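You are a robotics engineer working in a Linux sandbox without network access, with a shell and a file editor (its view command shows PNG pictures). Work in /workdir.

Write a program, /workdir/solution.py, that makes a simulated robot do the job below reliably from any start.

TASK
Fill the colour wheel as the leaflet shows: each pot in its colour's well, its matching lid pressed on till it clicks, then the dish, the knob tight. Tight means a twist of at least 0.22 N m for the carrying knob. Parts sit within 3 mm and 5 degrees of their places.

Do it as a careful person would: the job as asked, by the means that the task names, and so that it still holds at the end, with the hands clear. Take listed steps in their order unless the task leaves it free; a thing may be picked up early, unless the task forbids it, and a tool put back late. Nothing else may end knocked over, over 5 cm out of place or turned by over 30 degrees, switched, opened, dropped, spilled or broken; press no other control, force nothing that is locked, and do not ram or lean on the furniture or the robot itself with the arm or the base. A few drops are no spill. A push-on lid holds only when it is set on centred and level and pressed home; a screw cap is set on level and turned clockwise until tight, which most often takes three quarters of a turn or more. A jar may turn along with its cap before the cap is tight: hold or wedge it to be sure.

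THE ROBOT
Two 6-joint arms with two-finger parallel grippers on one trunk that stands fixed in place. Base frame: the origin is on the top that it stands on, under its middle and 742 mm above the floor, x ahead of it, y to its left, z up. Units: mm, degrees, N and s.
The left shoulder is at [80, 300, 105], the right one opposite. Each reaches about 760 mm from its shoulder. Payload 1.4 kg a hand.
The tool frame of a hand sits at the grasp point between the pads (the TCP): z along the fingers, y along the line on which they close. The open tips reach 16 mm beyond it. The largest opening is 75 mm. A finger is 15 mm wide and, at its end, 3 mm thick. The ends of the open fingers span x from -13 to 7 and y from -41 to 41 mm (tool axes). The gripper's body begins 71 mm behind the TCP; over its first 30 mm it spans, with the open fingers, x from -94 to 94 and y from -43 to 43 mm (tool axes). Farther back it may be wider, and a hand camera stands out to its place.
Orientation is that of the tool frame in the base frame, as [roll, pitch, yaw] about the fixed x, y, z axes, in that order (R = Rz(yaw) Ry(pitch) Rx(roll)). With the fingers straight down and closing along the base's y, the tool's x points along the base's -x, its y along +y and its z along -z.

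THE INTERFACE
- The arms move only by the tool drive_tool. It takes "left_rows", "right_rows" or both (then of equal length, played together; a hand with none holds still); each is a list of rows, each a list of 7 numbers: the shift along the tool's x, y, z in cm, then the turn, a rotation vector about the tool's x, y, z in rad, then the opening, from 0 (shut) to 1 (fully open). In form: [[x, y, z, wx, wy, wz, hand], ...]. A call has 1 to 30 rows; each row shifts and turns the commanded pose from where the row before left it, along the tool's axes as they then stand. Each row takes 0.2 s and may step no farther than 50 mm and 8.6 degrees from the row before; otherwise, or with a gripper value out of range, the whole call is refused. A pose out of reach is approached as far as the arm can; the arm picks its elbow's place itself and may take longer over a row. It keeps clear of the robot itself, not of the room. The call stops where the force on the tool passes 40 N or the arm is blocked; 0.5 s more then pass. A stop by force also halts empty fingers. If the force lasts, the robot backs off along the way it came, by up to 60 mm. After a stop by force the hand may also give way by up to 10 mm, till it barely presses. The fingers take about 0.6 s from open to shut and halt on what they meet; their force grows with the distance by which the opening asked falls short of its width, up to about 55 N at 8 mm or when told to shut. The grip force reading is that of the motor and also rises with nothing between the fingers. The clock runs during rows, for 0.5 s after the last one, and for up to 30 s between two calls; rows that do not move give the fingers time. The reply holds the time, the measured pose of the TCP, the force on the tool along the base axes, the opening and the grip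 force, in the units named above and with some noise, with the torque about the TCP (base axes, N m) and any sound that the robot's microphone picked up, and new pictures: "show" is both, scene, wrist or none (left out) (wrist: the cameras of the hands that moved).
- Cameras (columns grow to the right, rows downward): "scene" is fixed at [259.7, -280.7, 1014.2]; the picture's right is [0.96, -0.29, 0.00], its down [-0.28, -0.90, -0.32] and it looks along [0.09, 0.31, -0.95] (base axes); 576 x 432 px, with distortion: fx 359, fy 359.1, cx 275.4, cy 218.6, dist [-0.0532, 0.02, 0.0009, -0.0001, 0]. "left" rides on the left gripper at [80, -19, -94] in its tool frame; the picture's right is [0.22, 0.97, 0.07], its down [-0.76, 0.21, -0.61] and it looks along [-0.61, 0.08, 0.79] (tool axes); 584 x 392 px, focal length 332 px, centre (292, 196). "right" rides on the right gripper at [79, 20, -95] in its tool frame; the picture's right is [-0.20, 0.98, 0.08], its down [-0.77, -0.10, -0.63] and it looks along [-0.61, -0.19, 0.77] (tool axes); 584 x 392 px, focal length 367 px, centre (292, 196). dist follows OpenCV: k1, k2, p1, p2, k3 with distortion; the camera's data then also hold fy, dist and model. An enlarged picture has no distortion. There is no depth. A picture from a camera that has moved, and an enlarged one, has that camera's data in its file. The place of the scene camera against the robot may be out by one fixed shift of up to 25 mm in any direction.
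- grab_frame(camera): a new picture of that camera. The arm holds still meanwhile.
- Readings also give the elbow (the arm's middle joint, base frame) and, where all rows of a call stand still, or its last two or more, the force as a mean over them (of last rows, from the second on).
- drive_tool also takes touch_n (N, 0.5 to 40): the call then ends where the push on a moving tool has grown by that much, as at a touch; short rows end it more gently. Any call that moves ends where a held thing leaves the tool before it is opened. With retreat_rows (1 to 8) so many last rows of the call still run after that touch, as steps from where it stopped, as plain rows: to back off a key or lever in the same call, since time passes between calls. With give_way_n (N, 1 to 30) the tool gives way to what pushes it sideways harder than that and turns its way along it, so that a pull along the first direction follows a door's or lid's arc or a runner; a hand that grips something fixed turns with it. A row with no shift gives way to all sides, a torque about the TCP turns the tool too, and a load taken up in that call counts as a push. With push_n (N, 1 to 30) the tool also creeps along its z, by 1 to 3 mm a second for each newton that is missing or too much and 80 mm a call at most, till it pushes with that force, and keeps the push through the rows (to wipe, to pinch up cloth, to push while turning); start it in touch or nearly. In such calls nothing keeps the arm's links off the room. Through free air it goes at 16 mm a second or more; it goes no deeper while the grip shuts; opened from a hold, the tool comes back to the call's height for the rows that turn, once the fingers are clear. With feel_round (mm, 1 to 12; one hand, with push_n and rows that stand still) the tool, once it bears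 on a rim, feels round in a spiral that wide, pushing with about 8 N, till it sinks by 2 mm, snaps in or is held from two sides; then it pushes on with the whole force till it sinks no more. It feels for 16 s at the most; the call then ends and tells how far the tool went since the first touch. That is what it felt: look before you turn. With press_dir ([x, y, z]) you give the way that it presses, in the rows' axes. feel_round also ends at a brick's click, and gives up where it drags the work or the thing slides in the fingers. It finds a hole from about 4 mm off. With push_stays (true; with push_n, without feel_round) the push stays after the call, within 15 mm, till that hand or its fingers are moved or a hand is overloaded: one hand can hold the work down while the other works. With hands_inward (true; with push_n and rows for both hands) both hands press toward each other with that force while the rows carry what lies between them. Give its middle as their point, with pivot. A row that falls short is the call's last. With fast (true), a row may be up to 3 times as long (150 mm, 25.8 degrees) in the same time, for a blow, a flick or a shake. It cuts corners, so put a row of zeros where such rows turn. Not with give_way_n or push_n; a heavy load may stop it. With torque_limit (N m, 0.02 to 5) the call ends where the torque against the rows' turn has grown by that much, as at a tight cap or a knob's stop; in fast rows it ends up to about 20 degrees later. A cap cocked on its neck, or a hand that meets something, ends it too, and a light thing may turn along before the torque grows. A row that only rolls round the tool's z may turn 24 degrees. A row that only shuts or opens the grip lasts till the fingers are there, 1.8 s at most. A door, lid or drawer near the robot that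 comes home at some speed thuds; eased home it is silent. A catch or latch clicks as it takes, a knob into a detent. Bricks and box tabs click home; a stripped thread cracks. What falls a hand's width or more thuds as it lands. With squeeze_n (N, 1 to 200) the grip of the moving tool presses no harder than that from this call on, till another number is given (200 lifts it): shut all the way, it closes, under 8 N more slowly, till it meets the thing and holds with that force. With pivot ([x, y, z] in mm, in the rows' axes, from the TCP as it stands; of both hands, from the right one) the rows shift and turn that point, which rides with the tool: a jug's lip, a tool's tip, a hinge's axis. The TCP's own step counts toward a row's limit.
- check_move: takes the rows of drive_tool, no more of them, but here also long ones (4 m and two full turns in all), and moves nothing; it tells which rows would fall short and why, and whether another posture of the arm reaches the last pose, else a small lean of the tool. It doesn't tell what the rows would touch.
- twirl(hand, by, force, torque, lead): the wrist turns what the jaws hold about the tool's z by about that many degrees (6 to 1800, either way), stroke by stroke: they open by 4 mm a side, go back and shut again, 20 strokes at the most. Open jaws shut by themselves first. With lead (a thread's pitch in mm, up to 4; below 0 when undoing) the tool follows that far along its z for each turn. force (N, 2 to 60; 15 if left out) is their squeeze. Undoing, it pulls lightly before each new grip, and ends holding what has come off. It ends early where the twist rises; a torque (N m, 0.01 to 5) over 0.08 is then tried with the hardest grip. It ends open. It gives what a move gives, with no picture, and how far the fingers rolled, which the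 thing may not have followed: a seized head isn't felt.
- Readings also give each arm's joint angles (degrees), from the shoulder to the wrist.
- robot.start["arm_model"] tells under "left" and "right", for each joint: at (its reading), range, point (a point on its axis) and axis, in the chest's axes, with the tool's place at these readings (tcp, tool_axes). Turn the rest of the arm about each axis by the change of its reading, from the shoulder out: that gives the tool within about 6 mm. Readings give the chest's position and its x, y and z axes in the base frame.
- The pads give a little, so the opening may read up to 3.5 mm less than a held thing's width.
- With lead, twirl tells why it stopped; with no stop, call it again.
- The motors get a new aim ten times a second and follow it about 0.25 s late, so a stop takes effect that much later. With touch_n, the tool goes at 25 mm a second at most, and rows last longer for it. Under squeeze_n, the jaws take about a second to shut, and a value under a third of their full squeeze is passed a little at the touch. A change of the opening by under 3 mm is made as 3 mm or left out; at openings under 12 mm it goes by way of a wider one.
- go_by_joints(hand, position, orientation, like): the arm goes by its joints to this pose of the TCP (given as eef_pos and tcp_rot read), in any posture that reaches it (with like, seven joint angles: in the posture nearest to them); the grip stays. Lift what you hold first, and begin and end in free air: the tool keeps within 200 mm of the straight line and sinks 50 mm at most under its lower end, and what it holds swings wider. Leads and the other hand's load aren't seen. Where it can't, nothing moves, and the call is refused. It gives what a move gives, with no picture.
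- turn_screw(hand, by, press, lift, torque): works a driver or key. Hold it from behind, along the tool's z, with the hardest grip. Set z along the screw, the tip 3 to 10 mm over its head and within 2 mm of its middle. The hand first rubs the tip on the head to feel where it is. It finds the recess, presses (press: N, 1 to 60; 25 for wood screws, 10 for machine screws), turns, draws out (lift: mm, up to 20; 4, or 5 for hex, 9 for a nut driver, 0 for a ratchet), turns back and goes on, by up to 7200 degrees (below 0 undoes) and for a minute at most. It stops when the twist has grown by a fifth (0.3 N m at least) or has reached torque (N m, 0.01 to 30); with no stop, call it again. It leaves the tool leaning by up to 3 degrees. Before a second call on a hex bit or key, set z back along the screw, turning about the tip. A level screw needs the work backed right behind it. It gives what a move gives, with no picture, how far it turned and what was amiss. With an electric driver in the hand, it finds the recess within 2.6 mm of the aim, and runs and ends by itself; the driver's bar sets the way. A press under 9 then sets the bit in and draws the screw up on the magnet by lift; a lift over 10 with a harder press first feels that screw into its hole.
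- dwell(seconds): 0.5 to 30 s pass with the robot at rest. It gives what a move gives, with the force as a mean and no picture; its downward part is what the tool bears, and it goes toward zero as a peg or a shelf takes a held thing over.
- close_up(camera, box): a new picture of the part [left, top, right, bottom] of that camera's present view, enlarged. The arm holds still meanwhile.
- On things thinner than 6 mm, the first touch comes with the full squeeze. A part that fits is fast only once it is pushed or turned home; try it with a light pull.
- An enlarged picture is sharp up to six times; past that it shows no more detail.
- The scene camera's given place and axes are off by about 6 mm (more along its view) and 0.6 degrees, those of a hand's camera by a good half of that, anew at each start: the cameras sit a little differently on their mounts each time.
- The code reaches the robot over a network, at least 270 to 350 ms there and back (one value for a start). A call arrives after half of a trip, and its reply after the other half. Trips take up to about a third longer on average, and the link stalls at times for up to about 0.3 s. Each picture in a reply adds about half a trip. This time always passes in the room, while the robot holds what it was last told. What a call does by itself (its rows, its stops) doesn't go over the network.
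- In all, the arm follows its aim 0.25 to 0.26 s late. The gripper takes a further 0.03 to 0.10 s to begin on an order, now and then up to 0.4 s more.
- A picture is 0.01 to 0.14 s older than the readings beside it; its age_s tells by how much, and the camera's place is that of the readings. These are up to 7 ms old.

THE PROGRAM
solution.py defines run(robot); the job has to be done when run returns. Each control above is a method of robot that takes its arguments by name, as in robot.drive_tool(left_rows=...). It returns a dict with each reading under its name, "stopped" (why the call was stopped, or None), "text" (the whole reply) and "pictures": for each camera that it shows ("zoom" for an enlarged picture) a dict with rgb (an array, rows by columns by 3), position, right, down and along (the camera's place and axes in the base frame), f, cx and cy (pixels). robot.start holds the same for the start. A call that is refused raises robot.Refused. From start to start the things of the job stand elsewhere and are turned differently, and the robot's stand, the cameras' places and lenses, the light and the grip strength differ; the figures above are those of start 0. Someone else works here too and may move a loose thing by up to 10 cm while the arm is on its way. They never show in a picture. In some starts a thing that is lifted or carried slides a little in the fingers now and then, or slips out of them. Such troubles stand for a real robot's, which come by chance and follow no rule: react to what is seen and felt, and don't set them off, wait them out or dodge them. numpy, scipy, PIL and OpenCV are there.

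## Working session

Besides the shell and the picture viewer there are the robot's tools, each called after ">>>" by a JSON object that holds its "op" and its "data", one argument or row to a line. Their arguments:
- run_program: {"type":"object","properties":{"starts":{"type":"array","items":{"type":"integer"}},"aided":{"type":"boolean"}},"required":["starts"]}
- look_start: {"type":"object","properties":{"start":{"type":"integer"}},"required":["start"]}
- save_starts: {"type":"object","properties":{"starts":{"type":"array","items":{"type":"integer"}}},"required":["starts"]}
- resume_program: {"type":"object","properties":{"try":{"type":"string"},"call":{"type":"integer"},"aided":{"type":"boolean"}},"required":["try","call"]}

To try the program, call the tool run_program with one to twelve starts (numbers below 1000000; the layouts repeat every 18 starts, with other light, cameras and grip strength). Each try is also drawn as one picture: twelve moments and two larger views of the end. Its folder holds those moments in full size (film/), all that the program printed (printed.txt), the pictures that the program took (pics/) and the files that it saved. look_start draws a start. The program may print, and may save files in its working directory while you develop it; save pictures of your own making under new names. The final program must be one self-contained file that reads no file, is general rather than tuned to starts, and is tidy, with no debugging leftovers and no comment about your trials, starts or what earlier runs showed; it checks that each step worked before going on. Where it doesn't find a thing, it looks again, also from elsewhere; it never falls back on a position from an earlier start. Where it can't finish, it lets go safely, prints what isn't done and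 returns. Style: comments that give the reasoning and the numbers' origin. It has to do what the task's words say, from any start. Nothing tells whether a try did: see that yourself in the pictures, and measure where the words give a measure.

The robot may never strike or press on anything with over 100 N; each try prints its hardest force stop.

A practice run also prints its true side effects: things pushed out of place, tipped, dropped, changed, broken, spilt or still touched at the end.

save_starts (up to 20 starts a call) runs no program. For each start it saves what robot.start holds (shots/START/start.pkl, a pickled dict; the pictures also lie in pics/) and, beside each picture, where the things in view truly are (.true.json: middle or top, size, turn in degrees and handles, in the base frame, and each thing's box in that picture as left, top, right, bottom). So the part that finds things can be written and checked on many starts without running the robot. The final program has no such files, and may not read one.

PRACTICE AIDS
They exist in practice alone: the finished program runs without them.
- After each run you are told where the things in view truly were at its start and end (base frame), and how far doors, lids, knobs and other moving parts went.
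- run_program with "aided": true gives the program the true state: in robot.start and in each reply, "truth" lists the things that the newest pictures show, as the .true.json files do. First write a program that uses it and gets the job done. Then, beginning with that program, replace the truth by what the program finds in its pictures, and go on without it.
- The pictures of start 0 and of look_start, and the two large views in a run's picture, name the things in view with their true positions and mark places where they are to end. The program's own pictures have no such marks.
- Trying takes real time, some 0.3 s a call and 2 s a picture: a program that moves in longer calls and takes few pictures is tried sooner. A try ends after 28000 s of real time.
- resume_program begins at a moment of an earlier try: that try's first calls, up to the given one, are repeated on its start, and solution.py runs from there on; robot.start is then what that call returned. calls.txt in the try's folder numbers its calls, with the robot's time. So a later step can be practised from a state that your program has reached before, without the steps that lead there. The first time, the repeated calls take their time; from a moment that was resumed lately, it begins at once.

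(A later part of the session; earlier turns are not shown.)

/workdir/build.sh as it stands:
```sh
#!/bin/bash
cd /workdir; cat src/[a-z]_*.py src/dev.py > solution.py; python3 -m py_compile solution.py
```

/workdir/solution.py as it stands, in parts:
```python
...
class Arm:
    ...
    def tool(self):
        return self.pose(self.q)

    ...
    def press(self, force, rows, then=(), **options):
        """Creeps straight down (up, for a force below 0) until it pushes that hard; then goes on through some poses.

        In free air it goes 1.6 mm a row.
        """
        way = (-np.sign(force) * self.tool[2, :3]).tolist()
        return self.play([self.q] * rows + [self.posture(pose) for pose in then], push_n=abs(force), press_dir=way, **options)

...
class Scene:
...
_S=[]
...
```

```bash
cd /workdir && grep -h -B0 -E "set on|pulled" runs/04[4-9]*/notes.txt runs/050*/notes.txt runs/057*/notes.txt | sed -E 's/ +/ /g' | paste - - | cut -c1-200; sed -n 605,618p runs/056_start236/calls.txt | cut -c1-250
```

```text
[693 1892s] set on [ 3.9 1.9 9.2 0.8 -0. ] [-3.8 0.5 3.9]	[694 1894s] pulled 8.29 [ 2.2 1.3 17.4 0.6 0.6] [-3.5 1.5 -0.9]
--	[698 1904s] set on [ 3.5 -0.7 9.3 0.5 -0. ] [-0.9 -0.1 8.4]
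[699 1906s] pulled 13.39 [ 4.6 -0.6 22.7 0.5 0.1] [-3.1 1.2 -1.1]	--
[702 1915s] set on [0.7 0.6 9.3 1.2 2.3] [-3.7 1.7 1.6]	[703 1917s] pulled 7.7 [ 1.5 0.8 17. 1.2 2.2] [-3.4 1.6 -1.3]
--	[708 1929s] set on [3.2 1.6 9.3 0.3 0.4] [-3.3 1.8 3.4]
[709 1931s] pulled 9.81 [ 3.4 1.9 19.1 0. 0.5] [-3.1 1.4 -0.8]	--
[712 1940s] set on [-2.9 1.2 7.5 1.3 2. ] [-3.2 3.4 6.1]	[713 1942s] pulled 10.55 [ 1.4 0.1 18.1 0.5 1.2] [-3.6 1.8 -1.1]
--	[717 1952s] set on [3.9 1.2 8.2 0.5 0.8] [-3.6 2.2 6.7]
[718 1954s] pulled 10.8 [ 5.4 1.7 19. 0.5 0.7] [-3.6 1.6 -1. ]	--
[722 1965s] set on [-2.3 0.8 8.3 0.7 3.6] [-3.5 2.9 -0.2]	[723 1967s] pulled 7.53 [ 1. 0.9 15.8 0.5 2.9] [-3.5 1.9 -1.9]
--	[727 1978s] set on [1.6 0.2 8.8 0.8 3. ] [-4. 2.2 5.7]
[728 1980s] pulled 9.99 [ 2.6 0.4 18.8 0.7 3.2] [-3.1 1.4 -1. ]	--
[733 1992s] set on [5.4 1.4 9.1 0.2 0.2] [-3.5 2.3 7. ]	[734 1994s] pulled 10.11 [ 4.5 0.8 19.2 -0.4 0.7] [-3.3 1.2 -0.5]
--	[737 2003s] set on [-3.4 -0.2 6.7 0.5 1.9] [-2.2 2. 6.8]
[738 2005s] pulled 1.48 [-3.5 0.1 8.1 0.6 2.5] [-3. 2. -5.8]	--
[585 1433s] set on [ 6.1 1.5 7.1 0.3 -1.3] [-4.1 3.6 5.5]	[586 1435s] pulled 12.74 [ 4.2 2.2 19.8 0.1 -0.5] [-4.2 2.3 -0.7]
--	[590 1445s] set on [ 7.5 2.3 6.6 0.5 -1.2] [-4.7 2.8 4.3]
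[591 1447s] pulled 13.35 [ 5.2 2.7 19.8 0.1 -0.1] [-4.1 2.3 -1. ]	--
[595 1458s] set on [ 9.8 2.7 7. 0.4 -1. ] [-3.4 2.1 6.3]	[596 1460s] pulled 11.53 [ 5.3 1.4 18.3 0.2 0.3] [-2.7 1.3 -0.9]
--	[599 1469s] set on [-1.8 0.4 6.2 -0.1 2.5] [-5.9 5.3 6.5]
[600 1471s] pulled 2.82 [-2.3 0.9 8.9 -0.1 3.1] [-4.5 1.9 -5.3]	--
[523 1352s] set on [-2.3 -1.2 8.4 0.8 -0.7] [-5.4 2.2 3.6]	[524 1354s] pulled 1.18 [-2.4 -0.8 9.5 0.7 -0.2] [-5.1 1.6 -4.6]
--	[634 1597s] set on [-2.4 0. 9.2 -0.1 1.9] [-5.8 1.9 -0.2]
[635 1599s] pulled 1.12 [-2.4 -0. 10.3 -0.3 2.4] [-6.1 1.9 -6.2]	--
[692 1777s] set on [ 5.8 0.5 8. 0.1 -0.4] [-5. 2.3 5.4]	[693 1779s] pulled 12.33 [ 4. -0.2 20.3 -0.1 0.2] [-4. 1.7 -1. ]
--	[699 1793s] set on [-3.1 -0.3 6.8 1.3 4.8] [-5. 4.8 6.4]
[700 1795s] pulled 11.9 [-3.3 -1.1 18.7 1.4 5. ] [-4.4 2.4 -0.8]	--
[704 1806s] set on [ 4.9 0. 8.6 -0. -0.5] [-4.5 2.8 4.1]	[705 1808s] pulled 13.2 [ 3.4 -1.3 21.8 0.1 -0.2] [-3.8 1.6 -0.8]
--	[708 1817s] set on [ 6.2 4.7 8.7 1.2 -0.5] [-4.3 2.4 5.6]
[709 1819s] pulled 14.15 [ 2.7 2.2 22.8 0.9 0.4] [-4.2 1.7 -0.8]	--
[714 1832s] set on [-3.2 0.1 6.9 0.2 1.5] [-4.5 2.9 3.8]	[715 1834s] pulled 2.47 [-3.2 -0.4 9.4 0.1 1.9] [-4.3 1.5 -6. ]
--	[560 1467s] set on [ 4.6 1.1 8.9 0.5 -0.5] [-3.5 1.2 1.1]
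--	[561 1469s] pulled 11.87 [ 4. 0.9 20.8 0.5 -0.3] [-4. 1.1 -1.4]
--	[564 1478s] set on [-3.5 -0. 7.8 0.7 2.3] [-4.6 2.5 3.3]
--	[565 1480s] pulled 11.13 [-1.5 -0.3 18.9 0.7 2. ] [-4.4 1.8 -1.3]
--	[571 1495s] set on [-0.6 -0.1 8.5 0.5 0.7] [-4.7 2.6 4.3]
--	[572 1497s] pulled 12.35 [ 0.1 0.2 20.9 0.5 0.9] [-4.2 1.4 -1.2]
--	[578 1512s] set on [1.2 0.6 8. 0.9 0.4] [-4.9 1.8 4.2]
--	[579 1514s] pulled 12.29 [ 0.7 0.7 20.3 0.7 0.7] [-4.2 1.2 -1. ]
--	[584 1527s] set on [-4.4 -0.7 6.9 0.5 1.7] [-4.9 2.2 2.4]
--	[585 1529s] pulled 1.63 [-4.2 -1. 8.5 0.4 2.2] [-4.1 1.4 -5.8]
--	[499 1316s] set on [-1.5 -1.1 8. -0.5 1.1] [-4.9 -1.4 4.7]
[500 1318s] pulled 13.39 [ 1.8 0.7 21.4 -0.3 0.6] [-4. -2.6 -1.2]	--
[504 1330s] set on [0.9 0.7 8.8 0.3 2.6] [-5.4 -2.4 6. ]	[505 1332s] pulled 11.87 [ 2.8 1.5 20.6 0.4 2.5] [-4. -2.8 -0.9]
--	[511 1347s] set on [-2.8 -1.9 6.1 -0.5 1.5] [-6.1 -2.6 6.2]
[512 1349s] pulled 2.32 [-3. -2. 8.3 -0.5 2.3] [-4.9 -2.1 -4.7]	--
[518 1283s] set on [2.1 1.2 9.3 0.8 0.2] [-3.2 2.3 4.7]	[519 1285s] pulled 9.21 [ 2.2 1.6 18.5 0.9 0.3] [-3.1 2.7 -1.3]
--	[524 1298s] set on [1.6 1.3 9. 2. 1.7] [-2.4 2.7 3.6]
[525 1300s] pulled 8.62 [ 0.7 -0.5 17.6 1.4 2. ] [-2.9 2.9 -1.2]	--
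[529 1311s] set on [ 0.9 -0.4 9.5 0.9 -0. ] [-3.3 3.7 5.4]	[530 1313s] pulled 10.06 [ 2.2 -1.2 19.5 0.3 -0.2] [-2.9 2.8 -1.1]
--	[533 1322s] set on [-2.6 0.1 7.4 0.7 1.4] [-1.6 2.7 4.3]
[534 1325s] pulled 1.6 [-2.9 0.3 9. 0.7 2. ] [-3.3 3.8 -5. ]	--
[623 1665s] set on [ 9.2 4.3 7.8 0.7 -1. ] [-4.3 -3.1 2.7]	[624 1667s] pulled 11.96 [ 5.2 1.4 19.6 -0.1 0.3] [-3.9 -3. -0.8]
--	[629 1680s] set on [-1.6 -0.9 6.6 -0.8 0.1] [-7.4 -5.1 4.3]
[630 1683s] pulled 2.87 [-1.5 -1.1 9.3 -1. 0.8] [-3.4 -3.2 -4.9]	--
[548 1364s] set on [ 4.9 -0.8 8.8 0.3 -0.1] [-2.1 0.1 1.8]	[549 1366s] pulled 13.26 [ 5.1 0.5 22.1 0.4 -0. ] [-4.3 2.1 -1.4]
--	[553 1377s] set on [ 0.8 -1. 8.5 0.5 -0.3] [-6.2 2.9 6.1]
[554 1379s] pulled 11.6 [ 1.7 0.5 20.1 0.6 0.1] [-4.7 2.3 -0.8]	--
[558 1390s] set on [-4.3 -1.2 6.9 0.2 1.9] [-2.3 1.1 3.8]	[559 1393s] pulled 1.9 [-4.1 -0.9 8.8 0.3 2.4] [-5. 2.8 -5.2]
--	[525 1310s] set on [ 4.4 0.4 9.2 -0.2 0.1] [-4.2 3.1 3.6]
--	[526 1312s] pulled 10.36 [ 3.2 0. 19.5 -0.4 0.6] [-4.5 2. -1. ]
--	[532 1327s] set on [-3.7 -1. 6.5 -0. 1.2] [-0.2 1.2 9.2]
--	[533 1329s] pulled 2.24 [-3.7 -0.8 8.7 -0.1 2. ] [-5.5 2. -3.9]
--	[558 1504s] set on [ 5.3 1.3 7.5 -0.1 -0.7] [-2.8 1.6 5.5]
[559 1506s] pulled 14.13 [ 4.9 1.2 21.6 -0.1 -0.2] [-4.5 1.4 -0.9]	--
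[565 1521s] set on [-4. -0.7 5.2 -0.4 1.4] [-6. 4. 6.]	[566 1523s] pulled 2.38 [-4.3 -0.6 7.5 -0.4 2.4] [-5. 1.9 -4.9]
--	[493 1275s] set on [1.5 3.8 9.1 0. 0.3] [-4.4 -3.4 2.4]
[494 1277s] pulled 10.92 [ 1.3 3.6 20. -0. 0.7] [-3.6 -2.3 -1.3]	--
[497 1286s] set on [-3.5 -0.7 8.9 -0.3 2.1] [-4.3 -0.8 1.5]	[498 1288s] pulled 1.61 [-3.9 -0.5 10.4 -0.5 2.6] [-5.7 -1.4 -6.1]
--	[786 2112s] set on [ 4.5 0.5 8. 0.4 -0.4] [-6.1 -3.1 5.5]
[787 2114s] pulled 13.33 [ 4.7 0.9 21.3 -0. 0. ] [-4.3 -3.2 -1.2]	--
[791 2125s] set on [-2.6 -0.6 7.9 -0.7 2.6] [-5.9 -1.7 5.4]	[792 2127s] pulled 12.26 [ 0.6 2.5 20.2 -0. 2.4] [-5. -2.8 -1.6]
--	[797 2140s] set on [-2.9 -1.5 5.7 -0.1 1. ] [-8.3 -1.2 4.4]
[798 2142s] pulled 2.58 [-3.2 -1.3 8.1 -0.3 1.9] [-4.7 -2.7 -4.6]	--
[559 1394s] set on [ 3.6 -0.1 7.9 -0.4 -0. ] [-5.3 3.8 5.8]	[560 1396s] pulled 14.19 [ 4.7 -0.7 22.1 -0.3 0.2] [-4.5 2.5 -0.6]
--	[566 1411s] set on [-3.3 1. 6.5 -0.2 1.7] [-6.9 3.2 4.2]
[567 1413s] pulled 2.08 [-3.3 0.1 8.6 -0.3 2.3] [-5.4 2.5 -6. ]	--
[490 1229s] set on [ 4.1 1.2 8.1 -0.2 -0.2] [-5.7 2.9 5.5]	[491 1231s] pulled 13.83 [ 2.3 1. 21.9 -0.3 0.5] [-4.3 2.1 -0.6]
--	[495 1242s] set on [ 3.4 -0.4 7.6 -0.6 -0.7] [-6. 3.1 7.5]
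[496 1244s] pulled 15.04 [ 4.3 0.5 22.5 -0.5 -0.3] [-4.3 1.8 -0.8]	--
[500 1255s] set on [-2.9 -0.5 8.1 0.2 2.6] [-6.1 3.1 6.6]	[501 1257s] pulled 2.51 [-2.7 -1.2 10.6 0.1 3.2] [-4.1 2.1 -4.2]
--	[513 1309s] set on [-3.1 -0.4 6.2 0.1 1.8] [ 4.5 -0.7 6.4]
[514 1311s] pulled 1.0 [-3.5 -0.1 7.2 0.1 2.2] [-1.3 0.4 -4.2]	--
[513 1286s] set on [-2.8 -0.3 8.1 0.1 1.6] [-1. 2.1 4. ]	[514 1288s] pulled 1.12 [-2.7 -0.8 9.2 0. 2.2] [-5. 4.2 -5.3]
--	[495 1247s] set on [ 4.7 1.4 8.6 0.2 -0.5] [-4.9 3.1 2.5]
[496 1249s] pulled 13.89 [ 4.1 1.8 22.4 0.2 0.2] [-4.4 2.1 -1.3]	--
[501 1262s] set on [-4.7 -0.9 8.1 0.8 2.4] [-3.4 4. 6.6]	[502 1264s] pulled 2.36 [-4.9 -0.4 10.4 0.9 3. ] [-4.8 3.1 -5.2]
--	[689 1837s] set on [1.1 1.3 9.8 1. 0.8] [-3.6 2.1 -0.1]
[690 1839s] pulled 9.6 [ 3.6 0.4 19.4 0.8 0.3] [-3.4 1.4 -1.6]	--
[694 1850s] set on [-3.9 -0.5 7.4 1.4 3.3] [-3.4 4.7 -1.1]	[695 1852s] pulled 0.9 [-4.1 -0.4 8.3 1.4 3.7] [-3.5 3.6 -6.3]
--	[571 1516s] set on [ 6.6 3. 6.9 0.4 -1.4] [-5. 2.4 4.6]
[572 1518s] pulled 12.41 [ 3.8 1.8 19.2 0.1 -0.1] [-4.6 1.3 -0.7]	--
[577 1532s] set on [-2.7 -0.7 5.1 -0.5 0.6] [-5.8 3.2 3.5]	[578 1534s] pulled 2.25 [-3. -0.3 7.2 -0.6 1.6] [-4.2 0.8 -4.9]
--	[617 1627s] set on [ 4.4 1.4 8.2 0.2 -1.3] [-3.7 -1.2 8.7]
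[618 1629s] pulled 15.21 [ 3.6 0.7 23.4 -0.2 -0.8] [-4.4 -3. -0.6]	--
[621 1638s] set on [-4.6 -0.3 6.8 -0.5 1.4] [-4.9 -1.9 6.3]	[622 1640s] pulled 2.63 [-4.4 -0.4 9.3 -0.6 2.3] [-5.9 -2.2 -5.3]
--	[681 1731s] set on [ 2.1 -0.1 9.1 0.1 0. ] [-2.7 1.4 1.4]
[682 1733s] pulled 8.64 [ 2.1 -0.7 17.7 -0.1 0.2] [-2.8 2.5 -1.8]	--
[687 1746s] set on [-2.8 0.3 8.4 0.5 3. ] [-2.6 3.4 -0.3]	[688 1748s] pulled 8.9 [-1.3 1.2 17.3 0.6 2.5] [-3.1 3. -2. ]
--	[694 1762s] set on [ 0.4 -1. 9.6 0.1 1.7] [-2.1 2. 2.7]
[695 1764s] pulled 9.48 [ 2.1 -2.2 19. -0.3 1.3] [-2.9 2.3 -1.5]	--
[699 1775s] set on [2.6 1.5 9.3 0.4 0.1] [-3.7 2.9 4.2]	[700 1777s] pulled 9.34 [ 3.6 0.7 18.6 0. 0. ] [-2.6 2.6 -0.7]
--	[703 1786s] set on [-3.4 -0. 7.5 0.4 1.8] [-2.1 3. 1.3]
[704 1788s] pulled 1.17 [-3.5 -0.2 8.6 0.3 2.1] [-2.7 3.5 -5.7]	--
[984 2982s] set on [ 4.9 -0.3 8.4 -1.4 -2.6] [-4.2 1.1 5.3]	[985 2984s] pulled 8.66 [ 5. 0.2 17. -1.6 -2.3] [-4.2 1.1 -0.9]
--	[988 2993s] set on [-2.4 -0.4 7.8 -0.7 0.1] [-3.8 2.7 7.4]
[989 2995s] pulled 2.15 [-3.1 0. 9.9 -0.8 1. ] [-4.2 1.7 -5. ]	--
[658 1775s] set on [ 4.4 3.3 9. 1. -0. ] [-5.2 2.1 5.7]	[659 1777s] pulled 10.97 [ 2.7 3.4 19.9 0.7 0.8] [-4.5 2.2 -1.1]
--	[662 1786s] set on [-4.8 -1. 7. 0.6 3.1] [-2.3 4. 3.3]
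[663 1788s] pulled 2.01 [-4.7 -0.4 9. 0.6 3.6] [-5. 3.7 -5.6]	--
[773 2161s] set on [-4. 0.1 8.6 -0.6 1.8] [-5.2 -2.9 1.1]	[774 2163s] pulled 1.38 [-3.9 -0.2 9.9 -0.8 2.2] [-5.4 -3.9 -5.2]
--	[692 1784s] set on [-0.9 -0.6 9.4 -0.2 1.4] [0.6 0.2 6.4]
[693 1786s] pulled 1.12 [-1.2 -0.4 10.5 -0.2 1.9] [-2.5 0.3 -6. ]	--
[668 1850s] set on [ 5.2 1.6 8. -0.2 -0.5] [-4.9 2. 4.6]	[669 1852s] pulled 14.5 [ 4.3 0.4 22.5 0. 0. ] [-3.9 2.3 -0.8]
--	[673 1863s] set on [-3.1 0.4 4.8 0.3 0.7] [-6.6 5.6 8.3]
[674 1865s] pulled 2.69 [-3.2 1.1 7.4 0.5 1.2] [-5.3 3.4 -5.3]	--
[514 1260s] set on [ 4.8 -0.6 8.9 -0.2 -0.5] [-4.7 3.5 4.2]	[515 1262s] pulled 13.45 [ 4.3 -1.2 22.2 -0.4 0.2] [-4.2 2.8 -1.1]
--	[518 1270s] set on [-3.7 1.5 6.5 0.4 1.6] [-6.1 3.5 4.8]
[519 1272s] pulled 2.84 [-3.6 0.4 9.2 0.4 2.3] [-4.9 2.7 -5.1]	--
[606 1662s] set on [ 5.5 0.1 8.2 -0.3 0. ] [-4.2 2. 6.1]	[607 1664s] pulled 11.48 [ 3.6 -1.8 19.7 -0.4 0.6] [-4.2 1.6 -0.9]
--	[612 1676s] set on [3.2 3.2 8.2 0.2 0.8] [-4.8 2.3 3.4]
[613 1678s] pulled 10.58 [ 0.4 1.5 18.8 -0. 1.3] [-4. 1.7 -1.1]	--
[618 1691s] set on [-3.7 0.2 7.2 0.5 3.8] [-4.1 4.3 3.9]	[619 1693s] pulled 2.24 [-4. -0.1 9.4 0.5 4. ] [-0.9 1.6 -5.7]
--	[497 1401s] set on [0.7 4.4 9.6 1.1 1.5] [-3.4 2. 3.1]
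[498 1404s] pulled 7.2 [ 1. 3.7 16.8 1. 1.5] [-2. 0.9 -0.9]	--
[503 1417s] set on [-3.3 -0.2 7.2 0.9 4.3] [-1.6 5. 3.9]	[504 1419s] pulled 1.28 [-3.6 0.2 8.5 0.9 4.9] [-3.4 4.4 -5.3]
--	[501 1264s] set on [ 3.4 0.6 9.1 0.2 -0.3] [-2.3 3.6 6.6]
[502 1266s] pulled 8.77 [ 3.8 -0.1 17.8 0.1 0.1] [-3.1 2.5 -0.8]	--
[505 1275s] set on [ 0.1 1.9 10. 0.9 1.7] [-3.7 3.3 4.8]	[506 1277s] pulled 8.95 [ 1. 1.1 18.9 0.5 1.7] [-3. 2.9 -0.9]
--	[510 1288s] set on [0.8 0.6 9.3 0.7 0.1] [-3.2 3.2 6.3]
[511 1290s] pulled 9.22 [ 1.7 -0.3 18.5 0.2 0.5] [-2.8 2.8 -1. ]	--
[514 1299s] set on [ 2.7 2.7 10.1 0.9 0.8] [-2.6 2.5 2.8]	[515 1301s] pulled 7.33 [ 1.9 1.2 17.4 0.4 1.2] [-3. 2.4 -1.1]
--	[520 1314s] set on [-3.5 -0.2 6.7 0.4 0.8] [-1.8 4. 6.6]
[521 1316s] pulled 1.74 [-3.5 -0.2 8.4 0.2 1.5] [-2.6 3.1 -5.6]	--
[513 1337s] set on [-2.3 0.4 8. 0.2 1.2] [-3.9 3.5 1.9]	[514 1339s] pulled 1.35 [-2.5 0.7 9.3 0.1 1.7] [-5.2 2.1 -4.8]
--	[492 1226s] set on [ 5.1 2.3 7.9 0.4 -0.4] [-4.7 -3.2 5.1]
[493 1228s] pulled 13.05 [ 4.3 1.7 20.8 0.1 0.3] [-4.3 -3.1 -1.3]	--
[499 1243s] set on [-3.6 -1.1 7.2 -0.5 0.6] [-6.2 -3.6 4.3]	[500 1245s] pulled 2.24 [-3.4 -1.7 9.4 -0.7 1.2] [-3.8 -3.4 -5.5]
605 1437.6 s drive_tool
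606 1439.2 s drive_tool
607 1440.9 s drive_tool
608 1442.9 s drive_tool
609 1447.2 s drive_tool
610 1449.2 s drive_tool
611 1451.0 s drive_tool
612 1453.4 s drive_tool
613 1454.8 s drive_tool
614 1460.0 s drive_tool
615 1461.5 s drive_tool
616 1462.9 s drive_tool
617 1464.3 s drive_tool
618 1466.1 s drive_tool
```

```bash
cd /workdir && cat > tmp/s101.py <<'E'
import re,glob,numpy as np
R=[]
for f in sorted(glob.glob('runs/04[4-9]*/notes.txt')+glob.glob('runs/05*/notes.txt')):
    p=None
    for l in open(f):
        nums=lambda s:[float(x) for x in re.findall(r'-?\d+\.\d*',s)]
        b=l.split(']',1)[-1]
        if ' poised ' in l: p=nums(b)
        if ' pulled ' in l: v=nums(b);R.append(p[:5]+[v[0],v[-1]])
R=np.array(R);ok=R[:,5]<5
print(len(R),ok.sum())
print('ok u,v',R[ok,:2].mean(0),R[ok,:2].std(0))
for lo in np.arange(-5,4,0.75):
    m=(R[:,0]>=lo)&(R[:,0]<lo+.75);print(lo,m.sum(),ok[m].sum())
for lo in np.arange(-3,3,0.75):
    m=(R[:,1]>=lo)&(R[:,1]<lo+.75);print('v',lo,m.sum(),ok[m].sum())
print(np.sort(R[ok,6])[-5:],np.sort(R[~ok,6])[:5])
E
python3 tmp/s101.py; ls runs/056_start236/pics | awk -F_ '$1>=606 && $1<=625' | head -30
```

```text
90 34
ok u,v [-1.83529412  0.18529412] [1.15907731 0.66426977]
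-5.0 0 0
-4.25 3 2
-3.5 5 5
-2.75 9 8
-2.0 12 8
-1.25 15 5
-0.5 21 4
0.25 16 2
1.0 4 0
1.75 4 0
2.5 1 0
3.25 0 0
v -3.0 0 0
v -2.25 0 0
v -1.5 8 3
v -0.75 30 9
v 0.0 34 13
v 0.75 16 9
v 1.5 2 0
v 2.25 0 0
[-4.6 -4.6 -4.2 -4.2 -3.9] [-2.  -1.9 -1.8 -1.6 -1.6]
606_left.json
606_left.png
607_left.json
607_left.png
614_left.json
614_left.png
616_left.json
616_left.png
619_right.json
619_right.png
621_right.json
621_right.png
```

```bash
cd /workdir && ./build.sh && cat >> solution.py <<'E'

def _job(robot):
    import pickle
    st=dict(robot.start)
    print(st.get('arm_model') is not None, list(st['pictures']))
    p=robot.grab_frame(camera='left')['pictures']
    robot.start={**st,'pictures':{'left':p['left']}}
    if 'arm_model' not in st: robot.start['arm_model']={'left':{'point':[[60,300,0]]}}
    arm=Arm(robot,'left')
    _S.append(Scene([arm]))
    low=arm.tool[2,3]
    print('force',arm.force)
    for _ in range(3):
        arm.press(-4,6,show='wrist')
        print('pulled',arm.tool[2,3]-low,arm.force)
E
```

```text
(no output)
```

>>> {"op": "resume_program", "data": {
  "try": "056_start236",
  "call": 608
}}

```text
start 236: the program ran to its end; ended at 1450 s after 4 calls; force stops 0; side effects: none; picture: runs/058_start236/film.png
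truly, at the start (base frame, mm): red paint pot middle [329.0, -125.0, 24.0], turned 126.0 degrees; orange paint pot middle [200.0, 229.0, 24.0], turned 165.0 degrees; yellow paint pot middle [232.0, 375.0, 24.0], turned 127.0 degrees; green paint pot middle [247.0, 289.0, 24.0], turned 129.0 degrees; teal paint pot middle [333.0, 168.0, 24.0], turned 124.0 degrees; blue paint pot middle [425.0, 349.0, 24.0], turned 99.0 degrees; purple paint pot middle [318.0, 372.0, 24.0], turned 26.0 degrees; pink paint pot middle [498.0, 228.0, 24.0], turned 80.0 degrees; mixing dish middle [395.0, -319.0, 18.0], turned -166.0 degrees; red pot lid middle [248.0, -287.0, 12.0], turned -42.0 degrees; orange pot lid middle [493.0, -120.0, 12.0], turned 112.0 degrees; yellow pot lid middle [180.0, 1.0, 12.0], turned -178.0 degrees; green pot lid middle [189.0, -92.0, 12.0], turned 14.0 degrees; teal pot lid middle [138.0, -225.0, 7.0], turned 84.0 degrees; blue pot lid middle [238.0, -367.0, 12.0], turned -35.0 degrees; purple pot lid middle [159.0, 114.0, 6.0], turned -65.0 degrees
truly, at the end (base frame, mm): orange paint pot middle [404.0, -40.0, 39.0], turned 124.0 degrees; yellow paint pot middle [348.0, -60.0, 39.0], turned -4.0 degrees; green paint pot middle [294.0, -33.0, 39.0], turned 59.0 degrees; teal paint pot middle [275.0, 23.0, 39.0], turned 64.0 degrees; blue paint pot middle [302.0, 77.0, 39.0], turned 48.0 degrees; mixing dish middle [353.0, 17.0, 83.0], turned -139.0 degrees; red pot lid middle [432.0, 12.0, 57.0], turned 28.0 degrees; orange pot lid middle [404.0, -40.0, 57.0], turned 173.0 degrees; yellow pot lid middle [348.0, -60.0, 57.0], turned -108.0 degrees; green pot lid middle [294.0, -33.0, 57.0], turned 73.0 degrees; teal pot lid middle [275.0,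 23.0, 57.0], turned 177.0 degrees; blue pot lid middle [302.0, 77.0, 57.0], turned 68.0 degrees; purple pot lid middle [358.0, 96.0, 57.0], turned -92.0 degrees; pink pot lid middle [412.0, 69.0, 57.0], turned 49.0 degrees; carrying knob middle [310.0, 45.0, 93.0], turned -100.0 degrees; wheel base middle [353.0, 18.0, 55.0], turned -94.0 degrees
True ['left']
force [ 2.  -3.1  0.6]
pulled 9.200000000000102 [-3.   3.3 -2. ]
pulled 19.400000000000006 [-3.2  3.  -2.2]
pulled 29.699999999999932 [-3.1  3.1 -2.4]
```

```bash
cd /workdir && sed -i 's/    low=arm.tool\[2,3\]/    arm.opening=0;low=arm.tool[2,3]/' solution.py && ls runs/056_start236 runs/056_start236/film | head -30; python3 -c "
import cv2,numpy as np,glob
ims=[cv2.imread(sorted(glob.glob(f'runs/{r}/film/*'))[0]) for r in ('056_start236','057_start236')]
cv2.imwrite('tmp/a.png',np.hstack([cv2.resize(i,(640,480)) for i in ims]))"
```

```text
runs/056_start236:
calls.txt
film
film.png
pics
printed.txt
solution.py

runs/056_start236/film:
00_0s.png
01_66s.png
02_129s.png
03_253s.png
04_397s.png
05_613s.png
06_842s.png
07_1093s.png
08_1351s.png
09_1669s.png
10_2058s.png
11_2459s.png
```

>>> {"op": "resume_program", "data": {
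  "try": "056_start236",
  "call": 608
}}

```text
start 236: the program ran to its end; ended at 1450 s after 4 calls; force stops 0; side effects: cw knob is still touched; picture: runs/059_start236/film.png
truly, at the start (base frame, mm): red paint pot middle [329.0, -125.0, 24.0], turned 126.0 degrees; orange paint pot middle [200.0, 229.0, 24.0], turned 165.0 degrees; yellow paint pot middle [232.0, 375.0, 24.0], turned 127.0 degrees; green paint pot middle [247.0, 289.0, 24.0], turned 129.0 degrees; teal paint pot middle [333.0, 168.0, 24.0], turned 124.0 degrees; blue paint pot middle [425.0, 349.0, 24.0], turned 99.0 degrees; purple paint pot middle [318.0, 372.0, 24.0], turned 26.0 degrees; pink paint pot middle [498.0, 228.0, 24.0], turned 80.0 degrees; mixing dish middle [395.0, -319.0, 18.0], turned -166.0 degrees; red pot lid middle [248.0, -287.0, 12.0], turned -42.0 degrees; orange pot lid middle [493.0, -120.0, 12.0], turned 112.0 degrees; yellow pot lid middle [180.0, 1.0, 12.0], turned -178.0 degrees; green pot lid middle [189.0, -92.0, 12.0], turned 14.0 degrees; teal pot lid middle [138.0, -225.0, 7.0], turned 84.0 degrees; blue pot lid middle [238.0, -367.0, 12.0], turned -35.0 degrees; purple pot lid middle [159.0, 114.0, 6.0], turned -65.0 degrees
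truly, at the end (base frame, mm): orange paint pot middle [404.0, -40.0, 39.0], turned 124.0 degrees; yellow paint pot middle [348.0, -60.0, 39.0], turned -4.0 degrees; green paint pot middle [294.0, -33.0, 39.0], turned 59.0 degrees; teal paint pot middle [275.0, 23.0, 39.0], turned 64.0 degrees; blue paint pot middle [302.0, 77.0, 39.0], turned 48.0 degrees; mixing dish middle [353.0, 17.0, 83.0], turned -139.0 degrees; red pot lid middle [432.0, 12.0, 57.0], turned 28.0 degrees; orange pot lid middle [404.0, -40.0, 57.0], turned 173.0 degrees; yellow pot lid middle [348.0, -60.0, 57.0], turned -108.0 degrees; green pot lid middle [294.0, -33.0, 57.0], turned 73.0 degrees; teal pot lid middle [275.0, 23.0, 57.0], turned 177.0 degrees; blue pot lid middle [302.0, 77.0, 57.0], turned 68.0 degrees; purple pot lid middle [358.0, 96.0, 57.0], turned -92.0 degrees; pink pot lid middle [412.0, 69.0, 57.0], turned 49.0 degrees; carrying knob middle [355.0, 14.0, 148.0], turned 178.0 degrees; wheel base middle [353.0, 18.0, 55.0], turned -94.0 degrees
True ['left']
force [ 2.  -3.1  0.6]
pulled 11.000000000000142 [-1.9  2.3 -1.7]
pulled 20.59999999999991 [-3.1  3.2 -2.5]
pulled 30.900000000000034 [-2.8  3.  -2.4]
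```

View /workdir/tmp/a.png

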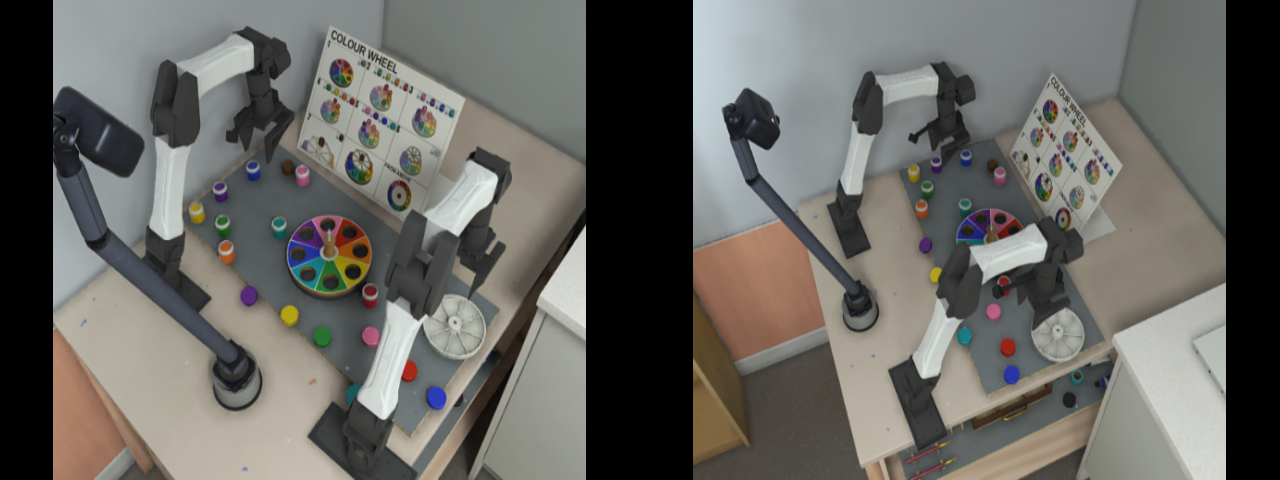

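```bash
cd /workdir && python3 -c "
import cv2,numpy as np,glob
rows=[np.hstack([cv2.resize(cv2.imread(sorted(glob.glob(f'runs/{r}_start{s}/film/*'))[0]),(480,360)) for r in ('056','057')]) for s in (237,238)]
cv2.imwrite('tmp/a.png',np.vstack(rows))"; sed -n 596,614p runs/056_start236/calls.txt; ls runs/056_start236/pics | grep png | awk -F_ '$1>=596 && $1<=625' | tr '\n' ' '; head -3 runs/056_start236/calls.txt; ls runs/056_start236/pics | head -4; cat runs/056_start236/printed.txt | head -12
```

```text
596 1419.5 s drive_tool
597 1421.6 s drive_tool
598 1423.5 s drive_tool
599 1424.9 s drive_tool
600 1426.8 s drive_tool
601 1428.6 s drive_tool
602 1429.6 s drive_tool
603 1434.1 s drive_tool
604 1435.1 s drive_tool
605 1437.6 s drive_tool
606 1439.2 s drive_tool
607 1440.9 s drive_tool
608 1442.9 s drive_tool
609 1447.2 s drive_tool
610 1449.2 s drive_tool
611 1451.0 s drive_tool
612 1453.4 s drive_tool
613 1454.8 s drive_tool
614 1460.0 s drive_tool
600_left.png 603_left.png 604_left.png 605_left.png 606_left.png 607_left.png 614_left.png 616_left.png 619_right.png 621_right.png 1 3.8 s drive_tool
2 7.6 s drive_tool
3 11.0 s drive_tool
000_left.json
000_left.png
000_right.json
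000_right.png
Trying again, as the yellow lid slipped out.
Trying again, as the purple lid did not click.
Trying again, as the purple lid did not click.
Trying again, as the fingers missed the knob.
Trying again, as the knob is not where it was.
Trying again, as the knob is out of the hands' reach.
Trying again, as the knob is out of the hands' reach.
Trying again, as the knob is out of the hands' reach.
Trying again, as the knob is not where it was.
Trying again, as the knob is out of the hands' reach.
Trying again, as the knob is not where it was.
Trying again, as the knob is not where it was.
```

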